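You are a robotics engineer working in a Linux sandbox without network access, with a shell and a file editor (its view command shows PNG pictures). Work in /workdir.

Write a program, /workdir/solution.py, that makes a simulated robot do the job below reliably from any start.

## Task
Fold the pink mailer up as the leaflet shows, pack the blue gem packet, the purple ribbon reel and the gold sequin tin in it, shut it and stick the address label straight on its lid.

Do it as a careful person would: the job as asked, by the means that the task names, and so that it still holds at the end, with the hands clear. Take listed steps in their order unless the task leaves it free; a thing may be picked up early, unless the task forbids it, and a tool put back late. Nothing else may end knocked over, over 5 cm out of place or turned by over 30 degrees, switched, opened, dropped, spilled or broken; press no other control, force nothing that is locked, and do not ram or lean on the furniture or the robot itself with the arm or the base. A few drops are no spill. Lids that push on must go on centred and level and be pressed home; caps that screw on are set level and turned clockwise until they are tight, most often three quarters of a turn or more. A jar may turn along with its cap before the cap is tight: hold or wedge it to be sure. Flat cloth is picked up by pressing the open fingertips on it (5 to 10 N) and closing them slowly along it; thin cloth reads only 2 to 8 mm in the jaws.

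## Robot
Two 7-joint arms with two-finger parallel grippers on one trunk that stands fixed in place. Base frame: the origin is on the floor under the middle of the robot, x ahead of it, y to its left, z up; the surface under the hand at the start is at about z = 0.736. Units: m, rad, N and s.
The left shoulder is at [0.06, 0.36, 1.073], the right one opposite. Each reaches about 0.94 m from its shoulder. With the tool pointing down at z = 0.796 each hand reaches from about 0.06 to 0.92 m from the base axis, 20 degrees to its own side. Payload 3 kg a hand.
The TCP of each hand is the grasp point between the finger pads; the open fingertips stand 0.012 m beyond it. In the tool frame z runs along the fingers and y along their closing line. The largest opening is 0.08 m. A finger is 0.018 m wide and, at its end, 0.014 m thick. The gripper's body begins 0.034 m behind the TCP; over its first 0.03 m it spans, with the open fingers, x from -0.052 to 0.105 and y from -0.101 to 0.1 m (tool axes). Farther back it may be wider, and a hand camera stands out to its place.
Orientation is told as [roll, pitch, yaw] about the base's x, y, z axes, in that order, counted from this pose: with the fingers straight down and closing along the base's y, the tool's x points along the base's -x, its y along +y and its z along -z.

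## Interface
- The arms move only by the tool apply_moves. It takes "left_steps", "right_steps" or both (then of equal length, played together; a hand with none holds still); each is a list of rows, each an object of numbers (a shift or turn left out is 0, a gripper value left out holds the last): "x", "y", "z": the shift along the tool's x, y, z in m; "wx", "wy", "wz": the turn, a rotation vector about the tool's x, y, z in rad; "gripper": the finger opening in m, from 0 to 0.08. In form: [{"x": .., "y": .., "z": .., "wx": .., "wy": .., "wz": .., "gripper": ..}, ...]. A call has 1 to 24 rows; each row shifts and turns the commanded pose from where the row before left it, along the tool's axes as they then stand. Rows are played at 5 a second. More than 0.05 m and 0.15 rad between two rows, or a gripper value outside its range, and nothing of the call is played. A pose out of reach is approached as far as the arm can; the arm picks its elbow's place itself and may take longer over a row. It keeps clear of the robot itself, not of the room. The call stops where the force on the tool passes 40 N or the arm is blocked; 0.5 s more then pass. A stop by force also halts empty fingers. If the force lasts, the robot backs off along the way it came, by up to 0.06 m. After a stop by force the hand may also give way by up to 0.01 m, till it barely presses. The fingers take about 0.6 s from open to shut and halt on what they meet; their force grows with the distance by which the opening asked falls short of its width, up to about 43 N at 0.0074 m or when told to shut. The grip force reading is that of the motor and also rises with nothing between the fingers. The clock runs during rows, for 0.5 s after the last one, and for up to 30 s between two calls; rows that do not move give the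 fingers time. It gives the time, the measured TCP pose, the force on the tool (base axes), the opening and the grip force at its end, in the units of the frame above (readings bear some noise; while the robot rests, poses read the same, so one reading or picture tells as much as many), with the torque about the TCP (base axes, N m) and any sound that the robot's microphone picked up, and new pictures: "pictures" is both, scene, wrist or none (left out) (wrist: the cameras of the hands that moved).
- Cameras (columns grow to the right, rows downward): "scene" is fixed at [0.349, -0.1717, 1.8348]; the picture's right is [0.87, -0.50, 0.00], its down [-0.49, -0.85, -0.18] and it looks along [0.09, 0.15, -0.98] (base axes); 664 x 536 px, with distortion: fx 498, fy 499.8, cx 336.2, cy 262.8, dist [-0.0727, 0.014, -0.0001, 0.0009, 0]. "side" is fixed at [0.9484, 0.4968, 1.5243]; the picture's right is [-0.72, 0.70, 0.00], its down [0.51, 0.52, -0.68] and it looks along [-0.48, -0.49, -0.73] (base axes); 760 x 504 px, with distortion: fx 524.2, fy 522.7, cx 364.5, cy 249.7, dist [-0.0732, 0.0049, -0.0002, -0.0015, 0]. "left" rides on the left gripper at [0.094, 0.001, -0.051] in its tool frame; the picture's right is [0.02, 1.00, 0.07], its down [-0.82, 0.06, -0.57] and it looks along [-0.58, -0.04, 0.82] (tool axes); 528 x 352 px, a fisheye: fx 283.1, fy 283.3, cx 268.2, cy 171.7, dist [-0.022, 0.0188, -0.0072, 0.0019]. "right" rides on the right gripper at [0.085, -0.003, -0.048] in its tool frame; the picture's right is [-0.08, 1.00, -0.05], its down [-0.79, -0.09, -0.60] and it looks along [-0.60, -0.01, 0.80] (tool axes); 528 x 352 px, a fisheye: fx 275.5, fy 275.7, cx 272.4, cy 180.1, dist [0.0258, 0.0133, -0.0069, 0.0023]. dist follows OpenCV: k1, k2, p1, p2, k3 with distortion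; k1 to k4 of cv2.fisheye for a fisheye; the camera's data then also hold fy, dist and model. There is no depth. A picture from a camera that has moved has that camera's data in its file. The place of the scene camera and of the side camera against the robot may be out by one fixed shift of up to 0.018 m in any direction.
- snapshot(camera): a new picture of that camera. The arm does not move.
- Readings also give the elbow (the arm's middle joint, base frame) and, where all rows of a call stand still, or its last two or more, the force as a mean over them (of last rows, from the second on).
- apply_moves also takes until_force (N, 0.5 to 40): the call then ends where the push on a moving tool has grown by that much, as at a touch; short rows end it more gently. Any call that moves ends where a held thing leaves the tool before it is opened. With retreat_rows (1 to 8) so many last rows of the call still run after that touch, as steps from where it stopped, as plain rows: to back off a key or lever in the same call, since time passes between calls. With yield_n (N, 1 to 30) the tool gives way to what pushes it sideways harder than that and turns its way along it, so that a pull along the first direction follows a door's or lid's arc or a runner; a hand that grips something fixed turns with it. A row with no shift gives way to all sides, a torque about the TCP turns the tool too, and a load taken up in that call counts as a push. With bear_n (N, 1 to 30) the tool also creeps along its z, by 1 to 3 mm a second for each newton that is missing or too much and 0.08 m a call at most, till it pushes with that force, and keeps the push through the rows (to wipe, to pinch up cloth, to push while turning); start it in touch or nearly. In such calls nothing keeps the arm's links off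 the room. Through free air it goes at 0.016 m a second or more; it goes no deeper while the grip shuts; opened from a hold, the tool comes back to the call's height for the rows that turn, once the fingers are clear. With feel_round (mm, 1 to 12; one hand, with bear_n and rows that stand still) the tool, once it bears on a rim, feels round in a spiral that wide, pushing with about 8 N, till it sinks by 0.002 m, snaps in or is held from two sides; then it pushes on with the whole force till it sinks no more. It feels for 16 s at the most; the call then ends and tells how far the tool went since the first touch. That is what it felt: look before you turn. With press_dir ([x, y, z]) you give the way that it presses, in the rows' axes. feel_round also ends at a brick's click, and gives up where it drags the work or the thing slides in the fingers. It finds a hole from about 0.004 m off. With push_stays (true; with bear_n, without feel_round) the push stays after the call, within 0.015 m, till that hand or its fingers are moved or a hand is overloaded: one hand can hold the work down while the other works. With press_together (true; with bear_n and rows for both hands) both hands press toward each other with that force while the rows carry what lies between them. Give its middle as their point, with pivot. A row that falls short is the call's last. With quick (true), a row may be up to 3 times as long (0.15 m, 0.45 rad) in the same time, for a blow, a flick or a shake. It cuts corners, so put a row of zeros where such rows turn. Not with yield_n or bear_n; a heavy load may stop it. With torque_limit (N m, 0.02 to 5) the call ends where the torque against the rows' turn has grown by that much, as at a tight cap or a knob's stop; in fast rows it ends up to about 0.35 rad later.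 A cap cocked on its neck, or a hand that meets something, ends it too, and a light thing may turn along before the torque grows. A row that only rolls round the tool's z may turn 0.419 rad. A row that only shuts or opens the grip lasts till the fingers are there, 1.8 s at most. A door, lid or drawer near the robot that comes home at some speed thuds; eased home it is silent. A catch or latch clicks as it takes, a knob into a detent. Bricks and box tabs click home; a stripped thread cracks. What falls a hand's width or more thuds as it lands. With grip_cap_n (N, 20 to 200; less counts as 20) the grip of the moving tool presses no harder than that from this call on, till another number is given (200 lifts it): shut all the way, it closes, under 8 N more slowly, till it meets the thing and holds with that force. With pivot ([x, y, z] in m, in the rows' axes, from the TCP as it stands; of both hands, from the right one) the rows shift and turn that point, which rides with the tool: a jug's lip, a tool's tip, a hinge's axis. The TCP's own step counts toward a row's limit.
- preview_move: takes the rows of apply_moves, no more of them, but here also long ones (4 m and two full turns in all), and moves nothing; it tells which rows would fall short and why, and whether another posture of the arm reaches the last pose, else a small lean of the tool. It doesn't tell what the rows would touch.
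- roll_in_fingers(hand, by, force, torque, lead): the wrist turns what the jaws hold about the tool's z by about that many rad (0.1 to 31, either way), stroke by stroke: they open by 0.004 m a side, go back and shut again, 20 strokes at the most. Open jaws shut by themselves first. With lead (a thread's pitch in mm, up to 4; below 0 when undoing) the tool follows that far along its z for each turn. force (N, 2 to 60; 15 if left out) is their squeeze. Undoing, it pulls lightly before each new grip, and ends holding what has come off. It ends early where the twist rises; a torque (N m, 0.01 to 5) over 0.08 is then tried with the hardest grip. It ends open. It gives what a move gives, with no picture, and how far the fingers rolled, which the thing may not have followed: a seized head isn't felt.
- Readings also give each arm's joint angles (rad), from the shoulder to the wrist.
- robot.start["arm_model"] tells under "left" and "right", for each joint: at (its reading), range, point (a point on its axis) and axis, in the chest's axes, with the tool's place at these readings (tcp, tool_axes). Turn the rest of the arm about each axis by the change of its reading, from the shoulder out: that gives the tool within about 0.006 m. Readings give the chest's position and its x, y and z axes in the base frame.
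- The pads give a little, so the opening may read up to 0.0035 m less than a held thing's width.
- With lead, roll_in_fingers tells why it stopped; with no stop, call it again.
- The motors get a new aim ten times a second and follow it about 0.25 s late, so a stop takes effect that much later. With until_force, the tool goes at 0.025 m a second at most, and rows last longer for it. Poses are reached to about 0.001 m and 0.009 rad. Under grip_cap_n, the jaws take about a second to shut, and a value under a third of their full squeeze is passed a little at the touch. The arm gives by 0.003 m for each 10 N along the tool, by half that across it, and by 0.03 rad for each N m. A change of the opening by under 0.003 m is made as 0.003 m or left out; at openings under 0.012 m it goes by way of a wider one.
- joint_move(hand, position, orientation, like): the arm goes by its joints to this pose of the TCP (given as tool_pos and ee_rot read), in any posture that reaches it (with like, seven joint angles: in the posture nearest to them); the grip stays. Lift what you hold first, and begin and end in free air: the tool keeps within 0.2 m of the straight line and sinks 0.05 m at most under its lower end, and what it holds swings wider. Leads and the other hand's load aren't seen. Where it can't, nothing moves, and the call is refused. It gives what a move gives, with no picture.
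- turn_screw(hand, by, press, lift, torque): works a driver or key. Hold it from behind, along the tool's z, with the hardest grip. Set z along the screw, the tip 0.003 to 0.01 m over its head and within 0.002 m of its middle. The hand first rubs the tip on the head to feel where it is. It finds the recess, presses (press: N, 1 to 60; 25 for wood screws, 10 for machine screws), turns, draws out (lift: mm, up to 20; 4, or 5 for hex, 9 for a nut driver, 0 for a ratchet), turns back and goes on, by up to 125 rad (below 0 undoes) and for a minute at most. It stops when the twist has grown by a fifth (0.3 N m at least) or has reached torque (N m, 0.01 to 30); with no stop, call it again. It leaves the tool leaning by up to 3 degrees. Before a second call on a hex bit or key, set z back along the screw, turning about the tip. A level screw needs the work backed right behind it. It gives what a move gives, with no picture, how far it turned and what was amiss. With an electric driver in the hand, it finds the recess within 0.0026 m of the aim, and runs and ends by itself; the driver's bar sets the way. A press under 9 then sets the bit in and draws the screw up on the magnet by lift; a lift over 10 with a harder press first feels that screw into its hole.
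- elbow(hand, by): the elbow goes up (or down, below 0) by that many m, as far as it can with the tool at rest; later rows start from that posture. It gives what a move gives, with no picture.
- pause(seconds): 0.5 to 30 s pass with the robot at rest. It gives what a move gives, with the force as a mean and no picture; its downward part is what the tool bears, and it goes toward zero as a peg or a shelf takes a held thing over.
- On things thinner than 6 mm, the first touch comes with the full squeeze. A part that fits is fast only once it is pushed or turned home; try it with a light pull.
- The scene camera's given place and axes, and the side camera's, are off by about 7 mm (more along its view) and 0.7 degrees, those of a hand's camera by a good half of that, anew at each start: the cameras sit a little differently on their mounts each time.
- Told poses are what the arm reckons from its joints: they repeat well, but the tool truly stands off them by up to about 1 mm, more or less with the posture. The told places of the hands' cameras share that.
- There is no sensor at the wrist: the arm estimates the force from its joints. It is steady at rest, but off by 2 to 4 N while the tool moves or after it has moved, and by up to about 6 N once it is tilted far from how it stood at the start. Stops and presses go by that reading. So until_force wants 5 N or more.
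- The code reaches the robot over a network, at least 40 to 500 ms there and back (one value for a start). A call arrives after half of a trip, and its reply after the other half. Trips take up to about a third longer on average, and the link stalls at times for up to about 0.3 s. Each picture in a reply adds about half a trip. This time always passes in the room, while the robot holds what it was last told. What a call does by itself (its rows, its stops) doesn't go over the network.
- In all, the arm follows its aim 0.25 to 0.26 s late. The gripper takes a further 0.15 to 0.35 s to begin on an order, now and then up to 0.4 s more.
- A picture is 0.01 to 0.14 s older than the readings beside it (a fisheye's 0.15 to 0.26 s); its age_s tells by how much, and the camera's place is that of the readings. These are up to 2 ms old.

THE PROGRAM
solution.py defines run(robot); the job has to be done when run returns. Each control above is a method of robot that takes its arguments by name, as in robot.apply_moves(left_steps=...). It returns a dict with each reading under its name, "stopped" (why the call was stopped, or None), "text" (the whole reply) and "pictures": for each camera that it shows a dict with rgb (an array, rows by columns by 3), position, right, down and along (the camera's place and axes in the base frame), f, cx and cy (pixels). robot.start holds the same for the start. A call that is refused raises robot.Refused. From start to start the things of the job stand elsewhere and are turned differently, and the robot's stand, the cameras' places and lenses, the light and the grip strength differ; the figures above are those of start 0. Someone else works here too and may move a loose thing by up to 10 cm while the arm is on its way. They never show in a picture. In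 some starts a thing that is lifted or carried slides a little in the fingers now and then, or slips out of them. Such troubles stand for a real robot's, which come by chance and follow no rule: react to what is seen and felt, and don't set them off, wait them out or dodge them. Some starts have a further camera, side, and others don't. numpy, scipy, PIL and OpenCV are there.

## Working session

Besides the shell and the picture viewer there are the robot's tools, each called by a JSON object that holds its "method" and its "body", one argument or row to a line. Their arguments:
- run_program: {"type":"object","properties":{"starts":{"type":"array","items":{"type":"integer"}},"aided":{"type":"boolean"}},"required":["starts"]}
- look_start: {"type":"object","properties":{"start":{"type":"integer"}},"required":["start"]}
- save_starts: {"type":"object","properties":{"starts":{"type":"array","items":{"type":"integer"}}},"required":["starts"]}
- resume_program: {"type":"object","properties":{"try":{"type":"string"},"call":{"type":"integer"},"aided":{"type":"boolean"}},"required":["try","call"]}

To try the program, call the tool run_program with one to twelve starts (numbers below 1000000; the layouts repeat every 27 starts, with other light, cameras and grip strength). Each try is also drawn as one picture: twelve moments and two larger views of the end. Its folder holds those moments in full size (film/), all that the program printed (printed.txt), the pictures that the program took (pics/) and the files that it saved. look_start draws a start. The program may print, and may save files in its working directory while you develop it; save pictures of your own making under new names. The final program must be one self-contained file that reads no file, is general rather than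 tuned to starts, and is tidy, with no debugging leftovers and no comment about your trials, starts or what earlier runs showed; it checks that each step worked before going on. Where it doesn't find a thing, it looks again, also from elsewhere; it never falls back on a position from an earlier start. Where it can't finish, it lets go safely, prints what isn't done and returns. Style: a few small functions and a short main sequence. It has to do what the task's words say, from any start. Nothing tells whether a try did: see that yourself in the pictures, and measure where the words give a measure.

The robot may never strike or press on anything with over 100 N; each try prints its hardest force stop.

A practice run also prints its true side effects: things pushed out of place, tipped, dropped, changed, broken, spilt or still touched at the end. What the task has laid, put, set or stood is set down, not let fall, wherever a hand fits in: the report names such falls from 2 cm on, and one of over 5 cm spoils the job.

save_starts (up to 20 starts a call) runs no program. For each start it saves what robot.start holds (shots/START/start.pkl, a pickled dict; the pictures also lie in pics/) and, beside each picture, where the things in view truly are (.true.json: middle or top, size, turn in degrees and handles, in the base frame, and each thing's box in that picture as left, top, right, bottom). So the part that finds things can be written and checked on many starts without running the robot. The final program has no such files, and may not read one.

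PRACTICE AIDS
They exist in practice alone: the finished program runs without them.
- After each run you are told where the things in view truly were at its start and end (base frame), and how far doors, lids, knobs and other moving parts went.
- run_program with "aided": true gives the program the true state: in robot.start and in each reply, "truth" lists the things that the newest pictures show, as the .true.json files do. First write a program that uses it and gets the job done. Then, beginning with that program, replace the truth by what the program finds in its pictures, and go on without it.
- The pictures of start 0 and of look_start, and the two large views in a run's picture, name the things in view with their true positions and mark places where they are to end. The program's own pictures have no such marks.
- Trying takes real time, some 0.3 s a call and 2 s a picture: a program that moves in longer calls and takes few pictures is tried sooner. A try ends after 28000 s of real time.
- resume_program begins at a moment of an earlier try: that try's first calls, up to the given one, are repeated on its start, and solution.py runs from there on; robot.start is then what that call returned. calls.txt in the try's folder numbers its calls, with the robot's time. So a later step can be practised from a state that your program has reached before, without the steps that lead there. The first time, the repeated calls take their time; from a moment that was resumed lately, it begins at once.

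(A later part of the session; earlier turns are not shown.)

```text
truly, parts that move: pink mailer right inner wall turns from 90 (shut) to 0 (open) degrees: -0 at the start, -0 to 139.5 on the way, 91.3 at the end; pink mailer right front ear turns from 90 (shut) to 0 (open) degrees: -0 at the start, -53.8 to 149.9 on the way, 89.4 at the end; pink mailer right wall top turns from 90 (shut) to 0 (open) degrees: -0 at the start, -2.2 to 89.5 on the way, 88 at the end; pink mailer right outer wall turns from 90 (shut) to 0 (open) degrees: -0 at the start, -0 to 90.5 on the way, 89.5 at the end; pink mailer left lid wing turns from 90 (shut) to 0 (open) degrees: 0 at the start, 0 to 158.7 on the way, 94.6 at the end; pink mailer left back ear turns from 90 (shut) to 0 (open) degrees: 0 at the start, 0 to 149.5 on the way, 89.5 at the end; pink mailer left inner wall turns from 90 (shut) to 0 (open) degrees: -0 at the start, -0 to 140.8 on the way, 89.4 at the end; pink mailer left wall top turns from 90 (shut) to 0 (open) degrees: -0 at the start, -2.3 to 91.6 on the way, 89.9 at the end

start 111: the program ran to its end; ended at 1321 s after 578 calls; force stops 1, the hardest at 40 N; side effects: none; picture: runs/093_start111/film.png
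truly, at the start (base frame, m): pink mailer middle [0.464, 0.05, 0.739], turned -123.0 degrees; blue gem packet middle [0.387, 0.31, 0.746], turned -35.0 degrees; pink mailer inside top [0.467, 0.047, 0.74], turned -123.0 degrees; purple ribbon reel middle [0.55, 0.39, 0.745], turned -62.0 degrees; gold sequin tin middle [0.404, -0.357, 0.746], turned 34.0 degrees; address label middle [0.512, -0.322, 0.813], turned -109.0 degrees; label feeder middle [0.558, -0.338, 0.775], turned -109.0 degrees; pink mailer left front ear middle [0.456, 0.184, 0.739], turned to -0.0 degrees (shut 90.0, open 0.0); pink mailer left inner wall middle [0.566, 0.205, 0.739], turned to -0.0 degrees (shut 90.0, open 0.0); pink mailer left wall top middle [0.548, 0.177, 0.739], turned to -0.0 degrees (shut 90.0, open 0.0); pink mailer left outer wall middle [0.529, 0.149, 0.739], turned to -0.0 degrees (shut 90.0, open 0.0); pink mailer right lid wing middle [0.545, -0.123, 0.739], turned to 0.0 degrees (shut 90.0, open 0.0); pink mailer front wall middle [0.396, 0.094, 0.739], turned to 0.0 degrees (shut 90.0, open 0.0); pink mailer tuck flap middle [0.663, -0.082, 0.739], turned to -0.0 degrees (shut 90.0, open 0.0); pink mailer left back ear middle [0.59, 0.095, 0.739], turned to 0.0 degrees (shut 90.0, open 0.0); pink mailer right back ear middle [0.472, -0.085, 0.739], turned to 0.0 degrees (shut 90.0, open 0.0)
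truly, at the end (base frame, m): pink mailer middle [0.516, 0.106, 0.739], turned -95.0 degrees; blue gem packet middle [0.514, 0.075, 0.749], turned -6.0 degrees; pink mailer inside top [0.52, 0.105, 0.74], turned -95.0 degrees; purple ribbon reel middle [0.516, 0.136, 0.748], turned -61.0 degrees; gold sequin tin middle [0.51, 0.084, 0.766], turned 29.0 degrees; address label middle [0.515, 0.085, 0.8], turned -95.0 degrees; label feeder middle [0.558, -0.338, 0.775], turned -108.0 degrees; pink mailer left wall top middle [0.522, 0.191, 0.8], turned to 89.8 degrees (shut 90.0, open 0.0); pink mailer left outer wall middle [0.522, 0.194, 0.77], turned to 89.5 degrees (shut 90.0, open 0.0); pink mailer left front ear middle [0.493, 0.193, 0.768], turned to 89.4 degrees (shut 90.0, open 0.0); pink mailer left lid wing middle [0.523, 0.181, 0.776], turned to 94.5 degrees (shut 90.0, open 0.0); pink mailer left inner wall middle [0.522, 0.187, 0.77], turned to 89.5 degrees (shut 90.0, open 0.0); pink mailer left back ear middle [0.55, 0.188, 0.768], turned to 89.5 degrees (shut 90.0, open 0.0); pink mailer lid middle [0.516, 0.106, 0.798], turned to 91.5 degrees (shut 90.0, open 0.0); pink mailer right wall top middle [0.509, 0.021, 0.8], turned to 87.8 degrees (shut 90.0, open 0.0); pink mailer front wall middle [0.464, 0.11, 0.769], turned to 89.3 degrees (shut 90.0, open 0.0)
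truly, parts that move: pink mailer left front ear turns from 90 (shut) to 0 (open) degrees: -0 at the start, -60.4 to 148.7 on the way, 89.4 at the end; pink mailer left inner wall turns from 90 (shut) to 0 (open) degrees: -0 at the start, -0 to 140.8 on the way, 89.5 at the end; pink mailer left wall top turns from 90 (shut) to 0 (open) degrees: -0 at the start, -2.2 to 91.5 on the way, 89.8 at the end; pink mailer left outer wall turns from 90 (shut) to 0 (open) degrees: -0 at the start, -0 to 90.5 on the way, 89.5 at the end; pink mailer right lid wing turns from 90 (shut) to 0 (open) degrees: 0 at the start, 0 to 152 on the way, 89.9 at the end; pink mailer front wall turns from 90 (shut) to 0 (open) degrees: 0 at the start, 0 to 155.5 on the way, 89.3 at the end; pink mailer tuck flap turns from 90 (shut) to 0 (open) degrees: -0 at the start, -0 to 114.7 on the way, 88.1 at the end; pink mailer left back ear turns from 90 (shut) to 0 (open) degrees: 0 at the start, 0 to 149.2 on the way, 89.5 at the end

start 139: the program ran to its end; ended at 1249 s after 552 calls; force stops 0; side effects: none; picture: runs/093_start139/film.png
truly, at the start (base frame, m): pink mailer middle [0.491, -0.016, 0.741], turned -90.0 degrees; blue gem packet middle [0.458, 0.375, 0.748], turned 4.0 degrees; pink mailer inside top [0.495, -0.016, 0.742], turned -90.0 degrees; purple ribbon reel middle [0.432, 0.299, 0.748], turned 99.0 degrees; gold sequin tin middle [0.336, -0.346, 0.747], turned 60.0 degrees; address label middle [0.581, -0.362, 0.815], turned -58.0 degrees; label feeder middle [0.622, -0.336, 0.777], turned -58.0 degrees; pink mailer right inner wall middle [0.49, -0.202, 0.741], turned to -0.0 degrees (shut 90.0, open 0.0); pink mailer right wall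 top middle [0.49, -0.169, 0.741], turned to -0.0 degrees (shut 90.0, open 0.0); pink mailer right outer wall middle [0.49, -0.135, 0.741], turned to -0.0 degrees (shut 90.0, open 0.0); pink mailer right back ear middle [0.571, -0.124, 0.741], turned to 0.0 degrees (shut 90.0, open 0.0); pink mailer right lid wing middle [0.653, -0.117, 0.741], turned to 0.0 degrees (shut 90.0, open 0.0); pink mailer right front ear middle [0.41, -0.123, 0.741], turned to -0.0 degrees (shut 90.0, open 0.0); pink mailer left inner wall middle [0.493, 0.17, 0.741], turned to -0.0 degrees (shut 90.0, open 0.0); pink mailer left wall top middle [0.493, 0.137, 0.741], turned to -0.0 degrees (shut 90.0, open 0.0); pink mailer back wall middle [0.574, -0.017, 0.741], turned to -0.0 degrees (shut 90.0, open 0.0)
truly, at the end (base frame, m): pink mailer middle [0.489, 0.066, 0.741], turned -95.0 degrees; blue gem packet middle [0.488, 0.041, 0.751], turned -2.0 degrees; pink mailer inside top [0.493, 0.065, 0.742], turned -95.0 degrees; purple ribbon reel middle [0.494, 0.117, 0.751], turned 115.0 degrees; gold sequin tin middle [0.486, 0.046, 0.768], turned 57.0 degrees; address label middle [0.488, 0.04, 0.801], turned -95.0 degrees; label feeder middle [0.622, -0.337, 0.777], turned -58.0 degrees; pink mailer left wall top middle [0.496, 0.151, 0.802], turned to 89.8 degrees (shut 90.0, open 0.0); pink mailer left outer wall middle [0.496, 0.154, 0.772], turned to 89.5 degrees (shut 90.0, open 0.0); pink mailer left lid wing middle [0.496, 0.143, 0.777], turned to 89.0 degrees (shut 90.0, open 0.0); pink mailer left inner wall middle [0.495, 0.147, 0.772], turned to 89.5 degrees (shut 90.0, open 0.0); pink mailer left back ear middle [0.524, 0.148, 0.77], turned to 89.5 degrees (shut 90.0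, open 0.0); pink mailer left front ear middle [0.466, 0.153, 0.77], turned to 89.4 degrees (shut 90.0, open 0.0); pink mailer right wall top middle [0.482, -0.019, 0.802], turned to 88.0 degrees (shut 90.0, open 0.0); pink mailer right outer wall middle [0.481, -0.023, 0.772], turned to 89.5 degrees (shut 90.0, open 0.0); pink mailer right back ear middle [0.51, -0.021, 0.77], turned to 89.5 degrees (shut 90.0, open 0.0)
truly, parts that move: pink mailer right inner wall turns from 90 (shut) to 0 (open) degrees: -0 at the start, -0 to 139.3 on the way, 91.3 at the end; pink mailer right wall top turns from 90 (shut) to 0 (open) degrees: -0 at the start, -2.3 to 89.4 on the way, 88 at the end; pink mailer right outer wall turns from 90 (shut) to 0 (open) degrees: -0 at the start, -0.3 to 90.5 on the way, 89.5 at the end; pink mailer right back ear turns from 90 (shut) to 0 (open) degrees: 0 at the start, -0.1 to 148.2 on the way, 89.5 at the end; pink mailer right lid wing turns from 90 (shut) to 0 (open) degrees: 0 at the start, -0.4 to 152.7 on the way, 91 at the end; pink mailer right front ear turns from 90 (shut) to 0 (open) degrees: -0 at the start, -59.6 to 153 on the way, 89.4 at the end; pink mailer left inner wall turns from 90 (shut) to 0 (open) degrees: -0 at the start, -0 to 140.9 on the way, 89.5 at the end; pink mailer left wall top turns from 90 (shut) to 0 (open) degrees: -0 at the start, -2.4 to 91.4 on the way, 89.8 at the end

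start 169: the program ran to its end; ended at 1237 s after 588 calls; force stops 2, the hardest at 40 N; side effects: none; picture: runs/093_start169/film.png
truly, at the start (base frame, m): pink mailer middle [0.545, -0.05, 0.74], turned -103.0 degrees; blue gem packet middle [0.703, 0.178, 0.747], turned 46.0 degrees; pink mailer inside top [0.549, -0.05, 0.742], turned -103.0 degrees; purple ribbon reel middle [0.479, 0.23, 0.747], turned -104.0 degrees; gold sequin tin middle [0.475, -0.32, 0.747], turned 116.0 degrees; address label middle [0.62, -0.349, 0.814], turned -124.0 degrees; pink mailer right inner wall middle [0.503, -0.23, 0.74], turned to -0.0 degrees (shut 90.0, open 0.0); pink mailer right wall top middle [0.51, -0.198, 0.74], turned to -0.0 degrees (shut 90.0, open 0.0); pink mailer right outer wall middle [0.518, -0.165, 0.74], turned to -0.0 degrees (shut 90.0, open 0.0); pink mailer right front ear middle [0.442, -0.136, 0.74], turned to -0.0 degrees (shut 90.0, open 0.0); pink mailer left inner wall middle [0.587, 0.131, 0.74], turned to -0.0 degrees (shut 90.0, open 0.0); pink mailer right back ear middle [0.599, -0.173, 0.74], turned to 0.0 degrees (shut 90.0, open 0.0); pink mailer left wall top middle [0.58, 0.099, 0.74], turned to -0.0 degrees (shut 90.0, open 0.0); label feeder middle [0.659, -0.377, 0.776], turned -124.0 degrees; pink mailer left outer wall middle [0.572, 0.066, 0.74], turned to -0.0 degrees (shut 90.0, open 0.0); pink mailer left back ear middle [0.648, 0.037, 0.74], turned to 0.0 degrees (shut 90.0, open 0.0)
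truly, at the end (base frame, m): pink mailer middle [0.53, 0.038, 0.74], turned -94.0 degrees; blue gem packet middle [0.531, 0.014, 0.75], turned -4.0 degrees; pink mailer inside top [0.534, 0.038, 0.742], turned -94.0 degrees; purple ribbon reel middle [0.53, 0.067, 0.75], turned -88.0 degrees; gold sequin tin middle [0.526, 0.02, 0.765], turned 112.0 degrees; address label middle [0.53, 0.02, 0.801], turned -93.0 degrees; label feeder middle [0.659, -0.377, 0.776], turned -124.0 degrees; pink mailer right wall top middle [0.524, -0.047, 0.802], turned to 88.8 degrees (shut 90.0, open 0.0); pink mailer left wall top middle [0.537, 0.123, 0.801], turned to 91.2 degrees (shut 90.0, open 0.0); pink mailer right outer wall middle [0.523, -0.05, 0.771], turned to 89.5 degrees (shut 90.0, open 0.0); pink mailer right back ear middle [0.552, -0.049, 0.769], turned to 89.5 degrees (shut 90.0, open 0.0); pink mailer right lid wing middle [0.526, -0.038, 0.777], turned to 92.2 degrees (shut 90.0, open 0.0); pink mailer right inner wall middle [0.524, -0.043, 0.772], turned to 90.5 degrees (shut 90.0, open 0.0); pink mailer right front ear middle [0.495, -0.044, 0.77], turned to 89.4 degrees (shut 90.0, open 0.0); pink mailer left outer wall middle [0.537, 0.127, 0.771], turned to 89.5 degrees (shut 90.0, open 0.0); pink mailer left front ear middle [0.507, 0.125, 0.77], turned to 89.4 degrees (shut 90.0, open 0.0)
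truly, parts that move: pink mailer right inner wall turns from 90 (shut) to 0 (open) degrees: -0 at the start, -0 to 138.7 on the way, 90.5 at the end; pink mailer right wall top turns from 90 (shut) to 0 (open) degrees: -0 at the start, -2.3 to 90.1 on the way, 88.8 at the end; pink mailer right outer wall turns from 90 (shut) to 0 (open) degrees: -0 at the start, -0 to 90.5 on the way, 89.5 at the end; pink mailer right front ear turns from 90 (shut) to 0 (open) degrees: -0 at the start, -49.8 to 152.1 on the way, 89.4 at the end; pink mailer left inner wall turns from 90 (shut) to 0 (open) degrees: -0 at the start, -0.1 to 141 on the way, 88.1 at the end; pink mailer right back ear turns from 90 (shut) to 0 (open) degrees: 0 at the start, -0.1 to 149.7 on the way, 89.5 at the end; pink mailer left wall top turns from 90 (shut) to 0 (open) degrees: -0 at the start, -2.1 to 92.8 on the way, 91.2 at the end; pink mailer left outer wall turns from 90 (shut) to 0 (open) degrees: -0 at the start, -0.1 to 90.5 on the way, 89.5 at the end

start 197: the program ran to its end; ended at 1245 s after 566 calls; force stops 0; side effects: none; picture: runs/093_start197/film.png
truly, at the start (base frame, m): pink mailer middle [0.582, -0.005, 0.732], turned -111.0 degrees; blue gem packet middle [0.469, 0.192, 0.739], turned -4.0 degrees; pink mailer inside top [0.586, -0.006, 0.733], turned -111.0 degrees; purple ribbon reel middle [0.51, 0.264, 0.739], turned 86.0 degrees; gold sequin tin middle [0.789, -0.188, 0.738], turned -133.0 degrees; address label middle [0.516, -0.506, 0.806], turned -68.0 degrees; pink mailer left inner wall middle [0.649, 0.168, 0.732], turned to -0.0 degrees (shut 90.0, open 0.0); pink mailer left wall top middle [0.637, 0.138, 0.732],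 turned to -0.0 degrees (shut 90.0, open 0.0); pink mailer left outer wall middle [0.625, 0.106, 0.732], turned to -0.0 degrees (shut 90.0, open 0.0); pink mailer left back ear middle [0.696, 0.066, 0.732], turned to 0.0 degrees (shut 90.0, open 0.0); pink mailer left front ear middle [0.546, 0.124, 0.732], turned to -0.0 degrees (shut 90.0, open 0.0); pink mailer left lid wing middle [0.769, 0.029, 0.732], turned to 0.0 degrees (shut 90.0, open 0.0); pink mailer back wall middle [0.659, -0.035, 0.732], turned to -0.0 degrees (shut 90.0, open 0.0); pink mailer front wall middle [0.506, 0.025, 0.732], turned to 0.0 degrees (shut 90.0, open 0.0); pink mailer right inner wall middle [0.515, -0.178, 0.732], turned to -0.0 degrees (shut 90.0, open 0.0); label feeder middle [0.561, -0.488, 0.768], turned -68.0 degrees
truly, at the end (base frame, m): pink mailer middle [0.55, 0.13, 0.732], turned -94.0 degrees; blue gem packet middle [0.55, 0.095, 0.742], turned -2.0 degrees; pink mailer inside top [0.554, 0.13, 0.733], turned -94.0 degrees; purple ribbon reel middle [0.547, 0.157, 0.742], turned 106.0 degrees; gold sequin tin middle [0.545, 0.106, 0.758], turned -137.0 degrees; address label middle [0.551, 0.111, 0.793], turned -94.0 degrees; pink mailer left wall top middle [0.556, 0.215, 0.793], turned to 89.9 degrees (shut 90.0, open 0.0); pink mailer left front ear middle [0.527, 0.217, 0.761], turned to 89.4 degrees (shut 90.0, open 0.0); pink mailer left outer wall middle [0.556, 0.218, 0.763], turned to 89.5 degrees (shut 90.0, open 0.0); pink mailer left lid wing middle [0.557, 0.205, 0.769], turned to 95.6 degrees (shut 90.0, open 0.0); pink mailer left inner wall middle [0.556, 0.211, 0.763], turned to 89.5 degrees (shut 90.0, open 0.0); pink mailer left back ear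 middle [0.584, 0.213, 0.761], turned to 89.5 degrees (shut 90.0, open 0.0); label feeder middle [0.561, -0.488, 0.768], turned -68.0 degrees; pink mailer lid middle [0.551, 0.13, 0.791], turned to 91.5 degrees (shut 90.0, open 0.0); pink mailer front wall middle [0.499, 0.133, 0.762], turned to 89.3 degrees (shut 90.0, open 0.0); pink mailer tuck flap middle [0.502, 0.133, 0.761], turned to 88.1 degrees (shut 90.0, open 0.0)
truly, parts that move: pink mailer left inner wall turns from 90 (shut) to 0 (open) degrees: -0 at the start, -0 to 141 on the way, 89.5 at the end; pink mailer left wall top turns from 90 (shut) to 0 (open) degrees: -0 at the start, -2.3 to 91.5 on the way, 89.9 at the end; pink mailer left outer wall turns from 90 (shut) to 0 (open) degrees: -0 at the start, -0 to 90.5 on the way, 89.5 at the end; pink mailer left back ear turns from 90 (shut) to 0 (open) degrees: 0 at the start, 0 to 149.2 on the way, 89.5 at the end; pink mailer left front ear turns from 90 (shut) to 0 (open) degrees: -0 at the start, -60.1 to 153.1 on the way, 89.4 at the end; pink mailer left lid wing turns from 90 (shut) to 0 (open) degrees: 0 at the start, 0 to 160.9 on the way, 95.6 at the end; pink mailer back wall turns from 90 (shut) to 0 (open) degrees: -0 at the start, -0 to 91.2 on the way, 91.1 at the end; pink mailer front wall turns from 90 (shut) to 0 (open) degrees: 0 at the start, 0 to 155.4 on the way, 89.3 at the end

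start 228: the program ran to its end; ended at 1292 s after 577 calls; force stops 0; side effects: none; picture: runs/093_start228/film.png
truly, at the start (base frame, m): pink mailer middle [0.578, 0.033, 0.737], turned -48.0 degrees; blue gem packet middle [0.44, 0.292, 0.743], turned -65.0 degrees; pink mailer inside top [0.581, 0.036, 0.738], turned -48.0 degrees; purple ribbon reel middle [0.549, 0.233, 0.744], turned -53.0 degrees; gold sequin tin middle [0.586, -0.214, 0.743], turned -53.0 degrees; address label middle [0.676, -0.336, 0.811], turned -96.0 degrees; pink mailer left back ear middle [0.566, 0.167, 0.737], turned to 0.0 degrees (shut 90.0, open 0.0); pink mailer left inner wall middle [0.454, 0.172, 0.737], turned to -0.0 degrees (shut 90.0, open 0.0); pink mailer left wall top middle [0.476, 0.147, 0.737], turned to -0.0 degrees (shut 90.0, open 0.0); pink mailer left outer wall middle [0.499, 0.122, 0.737], turned to -0.0 degrees (shut 90.0, open 0.0); pink mailer right front ear middle [0.59, -0.1, 0.737], turned to -0.0 degrees (shut 90.0, open 0.0); pink mailer left lid wing middle [0.633, 0.216, 0.737], turned to 0.0 degrees (shut 90.0, open 0.0); label feeder middle [0.724, -0.341, 0.773], turned -96.0 degrees; pink mailer right inner wall middle [0.702, -0.105, 0.737], turned to -0.0 degrees (shut 90.0, open 0.0); pink mailer right wall top middle [0.68, -0.08, 0.737], turned to -0.0 degrees (shut 90.0, open 0.0); pink mailer right outer wall middle [0.658, -0.055, 0.737], turned to -0.0 degrees (shut 90.0, open 0.0)
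truly, at the end (base frame, m): pink mailer middle [0.554, 0.111, 0.737], turned -92.0 degrees; blue gem packet middle [0.553, 0.085, 0.746], turned -2.0 degrees; pink mailer inside top [0.558, 0.111, 0.738], turned -92.0 degrees; purple ribbon reel middle [0.55, 0.14, 0.747], turned -32.0 degrees; address label middle [0.554, 0.093, 0.797], turned -91.0 degrees; pink mailer left wall top middle [0.557, 0.196, 0.798], turned to 89.3 degrees (shut 90.0, open 0.0); pink mailer left outer wall middle [0.557, 0.2, 0.768], turned to 89.5 degrees (shut 90.0, open 0.0); pink mailer left front ear middle [0.528, 0.197, 0.766], turned to 89.4 degrees (shut 90.0, open 0.0); pink mailer left lid wing middle [0.558, 0.187, 0.773], turned to 93.6 degrees (shut 90.0, open 0.0); pink mailer left inner wall middle [0.557, 0.193, 0.768], turned to 90.0 degrees (shut 90.0, open 0.0); pink mailer left back ear middle [0.586, 0.195, 0.766], turned to 89.5 degrees (shut 90.0, open 0.0); label feeder middle [0.724, -0.341, 0.773], turned -96.0 degrees; pink mailer lid middle [0.554, 0.111, 0.796], turned to 91.5 degrees (shut 90.0, open 0.0); pink mailer front wall middle [0.502, 0.113, 0.767], turned to 89.3 degrees (shut 90.0, open 0.0); pink mailer tuck flap middle [0.505, 0.113, 0.766], turned to 88.1 degrees (shut 90.0, open 0.0); pink mailer right wall top middle [0.551, 0.026, 0.798], turned to 89.8 degrees (shut 90.0, open 0.0)
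truly, parts that move: pink mailer left back ear turns from 90 (shut) to 0 (open) degrees: 0 at the start, 0 to 150.1 on the way, 89.5 at the end; pink mailer left inner wall turns from 90 (shut) to 0 (open) degrees: -0 at the start, -0 to 141.1 on the way, 90 at the end; pink mailer left wall top turns from 90 (shut) to 0 (open) degrees: -0 at the start, -2.3 to 90.9 on the way, 89.3 at the end; pink mailer left outer wall turns from 90 (shut) to 0 (open) degrees: -0 at the start, -0.1 to 90.5 on the way, 89.5 at the end; pink mailer right front ear turns from 90 (shut) to 0 (open) degrees: -0 at the start, -49.6 to 152.2 on the way, 89.4 at the end; pink mailer left lid wing turns from 90 (shut) to 0 (open) degrees: 0 at the start, 0 to 157.5 on the way, 93.6 at the end; pink mailer right inner wall turns from 90 (shut) to 0 (open) degrees: -0 at the start, -0 to 134.2 on the way, 89.6 at the end; pink mailer right wall top turns from 90 (shut) to 0 (open) degrees: -0 at the start, -0 to 90.5 on the way, 89.8 at the end

start 257: the program ran to its end; ended at 1223 s after 585 calls; force stops 0; side effects: none; picture: runs/093_start257/film.png
truly, at the start (base frame, m): pink mailer middle [0.541, -0.204, 0.744], turned -70.0 degrees; blue gem packet middle [0.676, 0.084, 0.75], turned 0.0 degrees; pink mailer inside top [0.545, -0.203, 0.746], turned -70.0 degrees; purple ribbon reel middle [0.521, 0.197, 0.751], turned -162.0 degrees; gold sequin tin middle [0.525, -0.468, 0.751], turned 162.0 degrees; address label middle [0.645, -0.508, 0.818], turned -74.0 degrees; pink mailer right front ear middle [0.503, -0.333, 0.744], turned to -0.0 degrees (shut 90.0, open 0.0); pink mailer right inner wall middle [0.605, -0.379, 0.744], turned to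 -0.0 degrees (shut 90.0, open 0.0); pink mailer right wall top middle [0.594, -0.348, 0.744], turned to -0.0 degrees (shut 90.0, open 0.0); pink mailer right outer wall middle [0.582, -0.316, 0.744], turned to -0.0 degrees (shut 90.0, open 0.0); label feeder middle [0.691, -0.495, 0.78], turned -74.0 degrees; pink mailer front wall middle [0.465, -0.233, 0.744], turned to 0.0 degrees (shut 90.0, open 0.0); pink mailer right back ear middle [0.654, -0.278, 0.744], turned to 0.0 degrees (shut 90.0, open 0.0); pink mailer back wall middle [0.619, -0.176, 0.744], turned to -0.0 degrees (shut 90.0, open 0.0); pink mailer left lid wing middle [0.66, -0.055, 0.744], turned to 0.0 degrees (shut 90.0, open 0.0); pink mailer left front ear middle [0.429, -0.131, 0.744], turned to -0.0 degrees (shut 90.0, open 0.0)
truly, at the end (base frame, m): pink mailer middle [0.566, 0.039, 0.744], turned -94.0 degrees; blue gem packet middle [0.568, 0.008, 0.753], turned -4.0 degrees; pink mailer inside top [0.57, 0.038, 0.746], turned -94.0 degrees; purple ribbon reel middle [0.566, 0.066, 0.754], turned -147.0 degrees; gold sequin tin middle [0.56, 0.016, 0.769], turned 158.0 degrees; address label middle [0.566, 0.021, 0.805], turned -92.0 degrees; pink mailer right wall top middle [0.56, -0.046, 0.806], turned to 88.4 degrees (shut 90.0, open 0.0); pink mailer left wall top middle [0.572, 0.124, 0.805], turned to 89.6 degrees (shut 90.0, open 0.0); pink mailer right outer wall middle [0.56, -0.05, 0.775], turned to 89.5 degrees (shut 90.0, open 0.0); pink mailer right front ear middle [0.531, -0.044, 0.774], turned to 89.4 degrees (shut 90.0, open 0.0); pink mailer right inner wall middle [0.561, -0.042, 0.776], turned to 90.9 degrees (shut 90.0, open 0.0); pink mailer right lid wing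 middle [0.562, -0.037, 0.781], turned to 93.1 degrees (shut 90.0, open 0.0); pink mailer right back ear middle [0.589, -0.048, 0.773], turned to 89.5 degrees (shut 90.0, open 0.0); pink mailer left front ear middle [0.543, 0.126, 0.774], turned to 89.4 degrees (shut 90.0, open 0.0); pink mailer left outer wall middle [0.573, 0.127, 0.775], turned to 89.5 degrees (shut 90.0, open 0.0); pink mailer left inner wall middle [0.572, 0.12, 0.776], turned to 89.8 degrees (shut 90.0, open 0.0)
truly, parts that move: pink mailer right front ear turns from 90 (shut) to 0 (open) degrees: -0 at the start, -54.3 to 153.5 on the way, 89.4 at the end; pink mailer right inner wall turns from 90 (shut) to 0 (open) degrees: -0 at the start, -0 to 138.2 on the way, 90.9 at the end; pink mailer right wall top turns from 90 (shut) to 0 (open) degrees: -0 at the start, -2.2 to 89.7 on the way, 88.4 at the end; pink mailer right outer wall turns from 90 (shut) to 0 (open) degrees: -0 at the start, -0.3 to 90.5 on the way, 89.5 at the end; pink mailer front wall turns from 90 (shut) to 0 (open) degrees: 0 at the start, 0 to 153.6 on the way, 89.3 at the end; pink mailer right back ear turns from 90 (shut) to 0 (open) degrees: 0 at the start, 0 to 149.4 on the way, 89.5 at the end; pink mailer back wall turns from 90 (shut) to 0 (open) degrees: -0 at the start, -0 to 91.2 on the way, 91.1 at the end; pink mailer left lid wing turns from 90 (shut) to 0 (open) degrees: 0 at the start, 0 to 157.6 on the way, 93 at the end

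start 286: the program ran to its end; ended at 1405 s after 613 calls; force stops 2, the hardest at 40 N; side effects: none; picture: runs/093_start286/film.png
truly, at the start (base frame, m): pink mailer middle [0.356, -0.098, 0.749], turned -98.0 degrees; blue gem packet middle [0.417, 0.171, 0.756], turned 147.0 degrees; pink mailer inside top [0.36, -0.098, 0.751], turned -98.0 degrees; purple ribbon reel middle [0.342, -0.384, 0.756], turned 15.0 degrees; gold sequin tin middle [0.532, 0.142, 0.755], turned -81.0 degrees; address label middle [0.474, -0.476, 0.823], turned -104.0 degrees; label feeder middle [0.52, -0.488, 0.785], turned -104.0 degrees; pink mailer left lid wing middle [0.53, -0.022, 0.749], turned to 0.0 degrees (shut 90.0, open 0.0); pink mailer tuck flap middle [0.593, -0.131, 0.749], turned to -0.0 degrees (shut 90.0, open 0.0); pink mailer left back ear middle [0.45, -0.002, 0.749], turned to 0.0 degrees (shut 90.0, open 0.0); pink mailer lid middle [0.517, -0.12, 0.749], turned to -0.0 degrees (shut 90.0, open 0.0); pink mailer right lid wing middle [0.503, -0.218, 0.749], turned to 0.0 degrees (shut 90.0, open 0.0); pink mailer right back ear middle [0.421, -0.215, 0.749], turned to 0.0 degrees (shut 90.0, open 0.0); pink mailer right inner wall middle [0.33, -0.282, 0.749], turned to -0.0 degrees (shut 90.0, open 0.0); pink mailer right wall top middle [0.335, -0.249, 0.749], turned to -0.0 degrees (shut 90.0, open 0.0); pink mailer back wall middle [0.437, -0.109, 0.749], turned to -0.0 degrees (shut 90.0, open 0.0)
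truly, at the end (base frame, m): pink mailer middle [0.466, 0.053, 0.749], turned -95.0 degrees; blue gem packet middle [0.467, 0.022, 0.759], turned 175.0 degrees; pink mailer inside top [0.47, 0.053, 0.751], turned -95.0 degrees; purple ribbon reel middle [0.467, 0.08, 0.759], turned 8.0 degrees; gold sequin tin middle [0.461, 0.026, 0.774], turned -71.0 degrees; address label middle [0.464, 0.03, 0.81], turned -95.0 degrees; label feeder middle [0.52, -0.488, 0.785], turned -104.0 degrees; pink mailer left wall top middle [0.474, 0.138, 0.81], turned to 89.8 degrees (shut 90.0, open 0.0); pink mailer right wall top middle [0.458, -0.032, 0.81], turned to 90.9 degrees (shut 90.0, open 0.0); pink mailer left outer wall middle [0.474, 0.141, 0.78], turned to 89.5 degrees (shut 90.0, open 0.0); pink mailer left back ear middle [0.502, 0.135, 0.778], turned to 89.5 degrees (shut 90.0, open 0.0); pink mailer left lid wing middle [0.474, 0.129, 0.786], turned to 91.9 degrees (shut 90.0, open 0.0); pink mailer left inner wall middle [0.473, 0.134, 0.781], turned to 89.6 degrees (shut 90.0, open 0.0); pink mailer right back ear middle [0.486, -0.034, 0.778], turned to 89.5 degrees (shut 90.0, open 0.0); pink mailer left front ear middle [0.445, 0.141, 0.779], turned to 89.4 degrees (shut 90.0, open 0.0); pink mailer right outer wall middle [0.457, -0.035, 0.78], turned to 89.5 degrees (shut 90.0, open 0.0)
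truly, parts that move: pink mailer left lid wing turns from 90 (shut) to 0 (open) degrees: 0 at the start, 0 to 157 on the way, 91.9 at the end; pink mailer tuck flap turns from 90 (shut) to 0 (open) degrees: -0 at the start, -0 to 114 on the way, 88.1 at the end; pink mailer left back ear turns from 90 (shut) to 0 (open) degrees: 0 at the start, 0 to 150.2 on the way, 89.5 at the end; pink mailer lid turns from 90 (shut) to 0 (open) degrees: -0 at the start, -16.5 to 91.5 on the way, 91.5 at the end; pink mailer right lid wing turns from 90 (shut) to 0 (open) degrees: 0 at the start, -1.4 to 156.7 on the way, 93.2 at the end; pink mailer right back ear turns from 90 (shut) to 0 (open) degrees: 0 at the start, -0.1 to 149.2 on the way, 89.5 at the end; pink mailer right inner wall turns from 90 (shut) to 0 (open) degrees: -0 at the start, -0 to 138.8 on the way, 88.4 at the end; pink mailer right wall top turns from 90 (shut) to 0 (open) degrees: -0 at the start, -2.4 to 91.4 on the way, 90.9 at the end

start 314: the program ran to its end; ended at 1394 s after 602 calls; force stops 1, the hardest at 40 N; side effects: none; picture: runs/093_start314/film.png
truly, at the start (base frame, m): pink mailer middle [0.515, 0.029, 0.743], turned -88.0 degrees; blue gem packet middle [0.388, 0.326, 0.75], turned -96.0 degrees; pink mailer inside top [0.519, 0.029, 0.744], turned -88.0 degrees; purple ribbon reel middle [0.64, 0.249, 0.749], turned 130.0 degrees; gold sequin tin middle [0.472, -0.216, 0.749], turned 86.0 degrees; address label middle [0.612, -0.407, 0.817], turned -60.0 degrees; pink mailer left inner wall middle [0.508, 0.215, 0.743], turned to -0.0 degrees (shut 90.0, open 0.0); pink mailer left wall top middle [0.509, 0.182, 0.743], turned to -0.0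 degrees (shut 90.0, open 0.0); pink mailer left outer wall middle [0.51, 0.148, 0.743], turned to -0.0 degrees (shut 90.0, open 0.0); pink mailer right inner wall middle [0.522, -0.156, 0.743], turned to -0.0 degrees (shut 90.0, open 0.0); pink mailer left front ear middle [0.43, 0.134, 0.743], turned to -0.0 degrees (shut 90.0, open 0.0); pink mailer right wall top middle [0.521, -0.123, 0.743], turned to -0.0 degrees (shut 90.0, open 0.0); pink mailer left back ear middle [0.591, 0.14, 0.743], turned to 0.0 degrees (shut 90.0, open 0.0); pink mailer right outer wall middle [0.519, -0.09, 0.743], turned to -0.0 degrees (shut 90.0, open 0.0); pink mailer right front ear middle [0.438, -0.081, 0.743], turned to -0.0 degrees (shut 90.0, open 0.0); label feeder middle [0.654, -0.383, 0.779], turned -60.0 degrees
truly, at the end (base frame, m): pink mailer middle [0.512, 0.044, 0.743], turned -91.0 degrees; blue gem packet middle [0.513, 0.015, 0.753], turned 0.0 degrees; pink mailer inside top [0.516, 0.044, 0.744], turned -91.0 degrees; purple ribbon reel middle [0.509, 0.075, 0.752], turned 135.0 degrees; gold sequin tin middle [0.511, 0.02, 0.769], turned 76.0 degrees; address label middle [0.515, 0.023, 0.803], turned -93.0 degrees; label feeder middle [0.654, -0.383, 0.779], turned -60.0 degrees; pink mailer right wall top middle [0.511, -0.042, 0.804], turned to 88.2 degrees (shut 90.0, open 0.0); pink mailer left wall top middle [0.513, 0.129, 0.804], turned to 89.3 degrees (shut 90.0, open 0.0); pink mailer right outer wall middle [0.511, -0.045, 0.773], turned to 89.5 degrees (shut 90.0, open 0.0); pink mailer right lid wing middle [0.513, -0.033, 0.779], turned to 90.4 degrees (shut 90.0, open 0.0); pink mailer right back ear middle [0.54, -0.042, 0.771], turned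 to 89.5 degrees (shut 90.0, open 0.0); pink mailer right inner wall middle [0.511, -0.038, 0.774], turned to 91.2 degrees (shut 90.0, open 0.0); pink mailer right front ear middle [0.482, -0.041, 0.772], turned to 89.4 degrees (shut 90.0, open 0.0); pink mailer left outer wall middle [0.513, 0.132, 0.773], turned to 89.5 degrees (shut 90.0, open 0.0); pink mailer left inner wall middle [0.513, 0.125, 0.774], turned to 90.0 degrees (shut 90.0, open 0.0)
truly, parts that move: pink mailer left inner wall turns from 90 (shut) to 0 (open) degrees: -0 at the start, -0 to 141.1 on the way, 90 at the end; pink mailer left wall top turns from 90 (shut) to 0 (open) degrees: -0 at the start, -2.2 to 90.9 on the way, 89.3 at the end; pink mailer left outer wall turns from 90 (shut) to 0 (open) degrees: -0 at the start, -0 to 90.5 on the way, 89.5 at the end; pink mailer right inner wall turns from 90 (shut) to 0 (open) degrees: -0 at the start, -0 to 139.2 on the way, 91.2 at the end; pink mailer left front ear turns from 90 (shut) to 0 (open) degrees: -0 at the start, -49.9 to 152.4 on the way, 89.4 at the end; pink mailer right wall top turns from 90 (shut) to 0 (open) degrees: -0 at the start, -2.3 to 89.8 on the way, 88.2 at the end; pink mailer left back ear turns from 90 (shut) to 0 (open) degrees: 0 at the start, 0 to 149.7 on the way, 89.5 at the end; pink mailer right outer wall turns from 90 (shut) to 0 (open) degrees: -0 at the start, -0 to 90.5 on the way, 89.5 at the end

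start 349: the program ran to its end; ended at 1294 s after 594 calls; force stops 1, the hardest at 40 N; side effects: none; picture: runs/093_start349/film.png
truly, at the start (base frame, m): pink mailer middle [0.627, -0.223, 0.743], turned -25.0 degrees; blue gem packet middle [0.692, 0.146, 0.749], turned -159.0 degrees; pink mailer inside top [0.628, -0.22, 0.744], turned -25.0 degrees; purple ribbon reel middle [0.751, 0.261, 0.749], turned 21.0 degrees; gold sequin tin middle [0.524, -0.493, 0.749], turned 1.0 degrees; address label middle [0.631, -0.501, 0.816], turned -116.0 degrees; pink mailer left front ear middle [0.495, -0.25, 0.743], turned to -0.0 degrees (shut 90.0, open 0.0); pink mailer front wall middle [0.592, -0.297, 0.743], turned to 0.0 degrees (shut 90.0, open 0.0); pink mailer left outer wall middle [0.519, -0.172, 0.743], turned to -0.0 degrees (shut 90.0, open 0.0); pink mailer left wall top middle [0.489, -0.158, 0.743], turned to -0.0 degrees (shut 90.0, open 0.0); pink mailer left inner wall middle [0.459, -0.144, 0.743], turned to -0.0 degrees (shut 90.0, open 0.0); pink mailer right front ear middle [0.689, -0.342, 0.743], turned to -0.0 degrees (shut 90.0, open 0.0); pink mailer left back ear middle [0.564, -0.105, 0.743], turned to 0.0 degrees (shut 90.0, open 0.0); pink mailer left lid wing middle [0.607, -0.034, 0.743], turned to 0.0 degrees (shut 90.0, open 0.0); label feeder middle [0.674, -0.522, 0.779], turned -116.0 degrees; pink mailer back wall middle [0.662, -0.149, 0.743], turned to -0.0 degrees (shut 90.0, open 0.0)
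truly, at the end (base frame, m): pink mailer middle [0.575, 0.025, 0.743], turned -93.0 degrees; blue gem packet middle [0.573, -0.003, 0.752], turned 176.0 degrees; pink mailer inside top [0.579, 0.025, 0.744], turned -93.0 degrees; purple ribbon reel middle [0.573, 0.054, 0.752], turned 19.0 degrees; gold sequin tin middle [0.57, 0.002, 0.767], turned -2.0 degrees; address label middle [0.573, 0.005, 0.803], turned -95.0 degrees; pink mailer right wall top middle [0.571, -0.06, 0.804], turned to 88.7 degrees (shut 90.0, open 0.0); pink mailer right outer wall middle [0.571, -0.063, 0.773], turned to 89.5 degrees (shut 90.0, open 0.0); pink mailer right front ear middle [0.542, -0.059, 0.772], turned to 89.4 degrees (shut 90.0, open 0.0); pink mailer right inner wall middle [0.571, -0.056, 0.774], turned to 90.7 degrees (shut 90.0, open 0.0); pink mailer right lid wing middle [0.573, -0.051, 0.779], turned to 92.9 degrees (shut 90.0, open 0.0); pink mailer right back ear middle [0.599, -0.061, 0.771], turned to 89.5 degrees (shut 90.0, open 0.0); pink mailer left wall top middle [0.579, 0.11, 0.804], turned to 89.5 degrees (shut 90.0, open 0.0); pink mailer left front ear middle [0.55, 0.111, 0.772], turned to 89.4 degrees (shut 90.0, open 0.0); pink mailer left outer wall middle [0.579, 0.113, 0.773], turned to 89.5 degrees (shut 90.0, open 0.0); pink mailer left inner wall middle [0.579, 0.106, 0.774], turned to 89.8 degrees (shut 90.0, open 0.0)
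truly, parts that move: pink mailer left front ear turns from 90 (shut) to 0 (open) degrees: -0 at the start, -59.8 to 152 on the way, 89.4 at the end; pink mailer front wall turns from 90 (shut) to 0 (open) degrees: 0 at the start, 0 to 155.3 on the way, 89.3 at the end; pink mailer left outer wall turns from 90 (shut) to 0 (open) degrees: -0 at the start, -0.1 to 90.5 on the way, 89.5 at the end; pink mailer left wall top turns from 90 (shut) to 0 (open) degrees: -0 at the start, -2.3 to 91.1 on the way, 89.5 at the end; pink mailer left inner wall turns from 90 (shut) to 0 (open) degrees: -0 at the start, -0 to 140.8 on the way, 89.8 at the end; pink mailer right front ear turns from 90 (shut) to 0 (open) degrees: -0 at the start, -59.8 to 153.5 on the way, 89.4 at the end; pink mailer left back ear turns from 90 (shut) to 0 (open) degrees: 0 at the start, 0 to 152.2 on the way, 89.5 at the end; pink mailer left lid wing turns from 90 (shut) to 0 (open) degrees: 0 at the start, 0 to 155 on the way, 92.4 at the end
```

```bash
cd /workdir && ls runs | tail -20 && ls runs/093_start83 runs/093_start83/film && ls runs/093_start83/pics | wc -l && ls runs/093_start83/pics | tail -60 && cat dev/mont.py
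```

```text
092_start59
092_start60
092_start64
092_start65
092_start67
092_start78
092_start80
092_start90
093_start102
093_start111
093_start139
093_start169
093_start197
093_start228
093_start257
093_start286
093_start314
093_start349
093_start83
093_start94
runs/093_start83:
calls.txt
film
film.png
pics
printed.txt
solution.py

runs/093_start83/film:
00_0s.png
01_38s.png
02_92s.png
03_136s.png
04_192s.png
05_303s.png
06_447s.png
07_696s.png
08_816s.png
09_954s.png
10_1178s.png
11_1317s.png
160
484_right.json
484_right.png
488_right.json
488_right.png
500_right.json
500_right.png
503_right.json
503_right.png
507_left.json
507_left.png
508_right.json
508_right.png
514_left.json
514_left.png
518_left.json
518_left.png
530_left.json
530_left.png
533_left.json
533_left.png
536_left.json
536_left.png
537_right.json
537_right.png
543_left.json
543_left.png
554_left.json
554_left.png
558_left.json
558_left.png
559_right.json
559_right.png
565_right.json
565_right.png
576_right.json
576_right.png
588_right.json
588_right.png
603_left.json
603_left.png
604_right.json
604_right.png
607_left.json
607_left.png
608_right.json
608_right.png
613_right.json
613_right.png
616_right.json
616_right.png
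626_right.json
626_right.png
645_left.json
645_left.png
646_right.json
646_right.png
649_left.json
649_left.png
650_right.json
650_right.png
"""mont.py cols scale files... -> v/a.png"""
import sys,cv2,numpy as np
c=int(sys.argv[1]); s=float(sys.argv[2]); I=[]
for f in sys.argv[3:]:
    im=cv2.resize(cv2.imread(f),(int(528*s),int(352*s)),interpolation=cv2.INTER_AREA); cv2.putText(im,f.split('/')[-1][:5],(2,12),0,.45,(0,255,255),1); I.append(im)
I+=[I[0]*0]*(-len(I)%c)
cv2.imwrite('/workdir/v/a.png',np.vstack([np.hstack(I[i:i+c]) for i in range(0,len(I),c)]))
```

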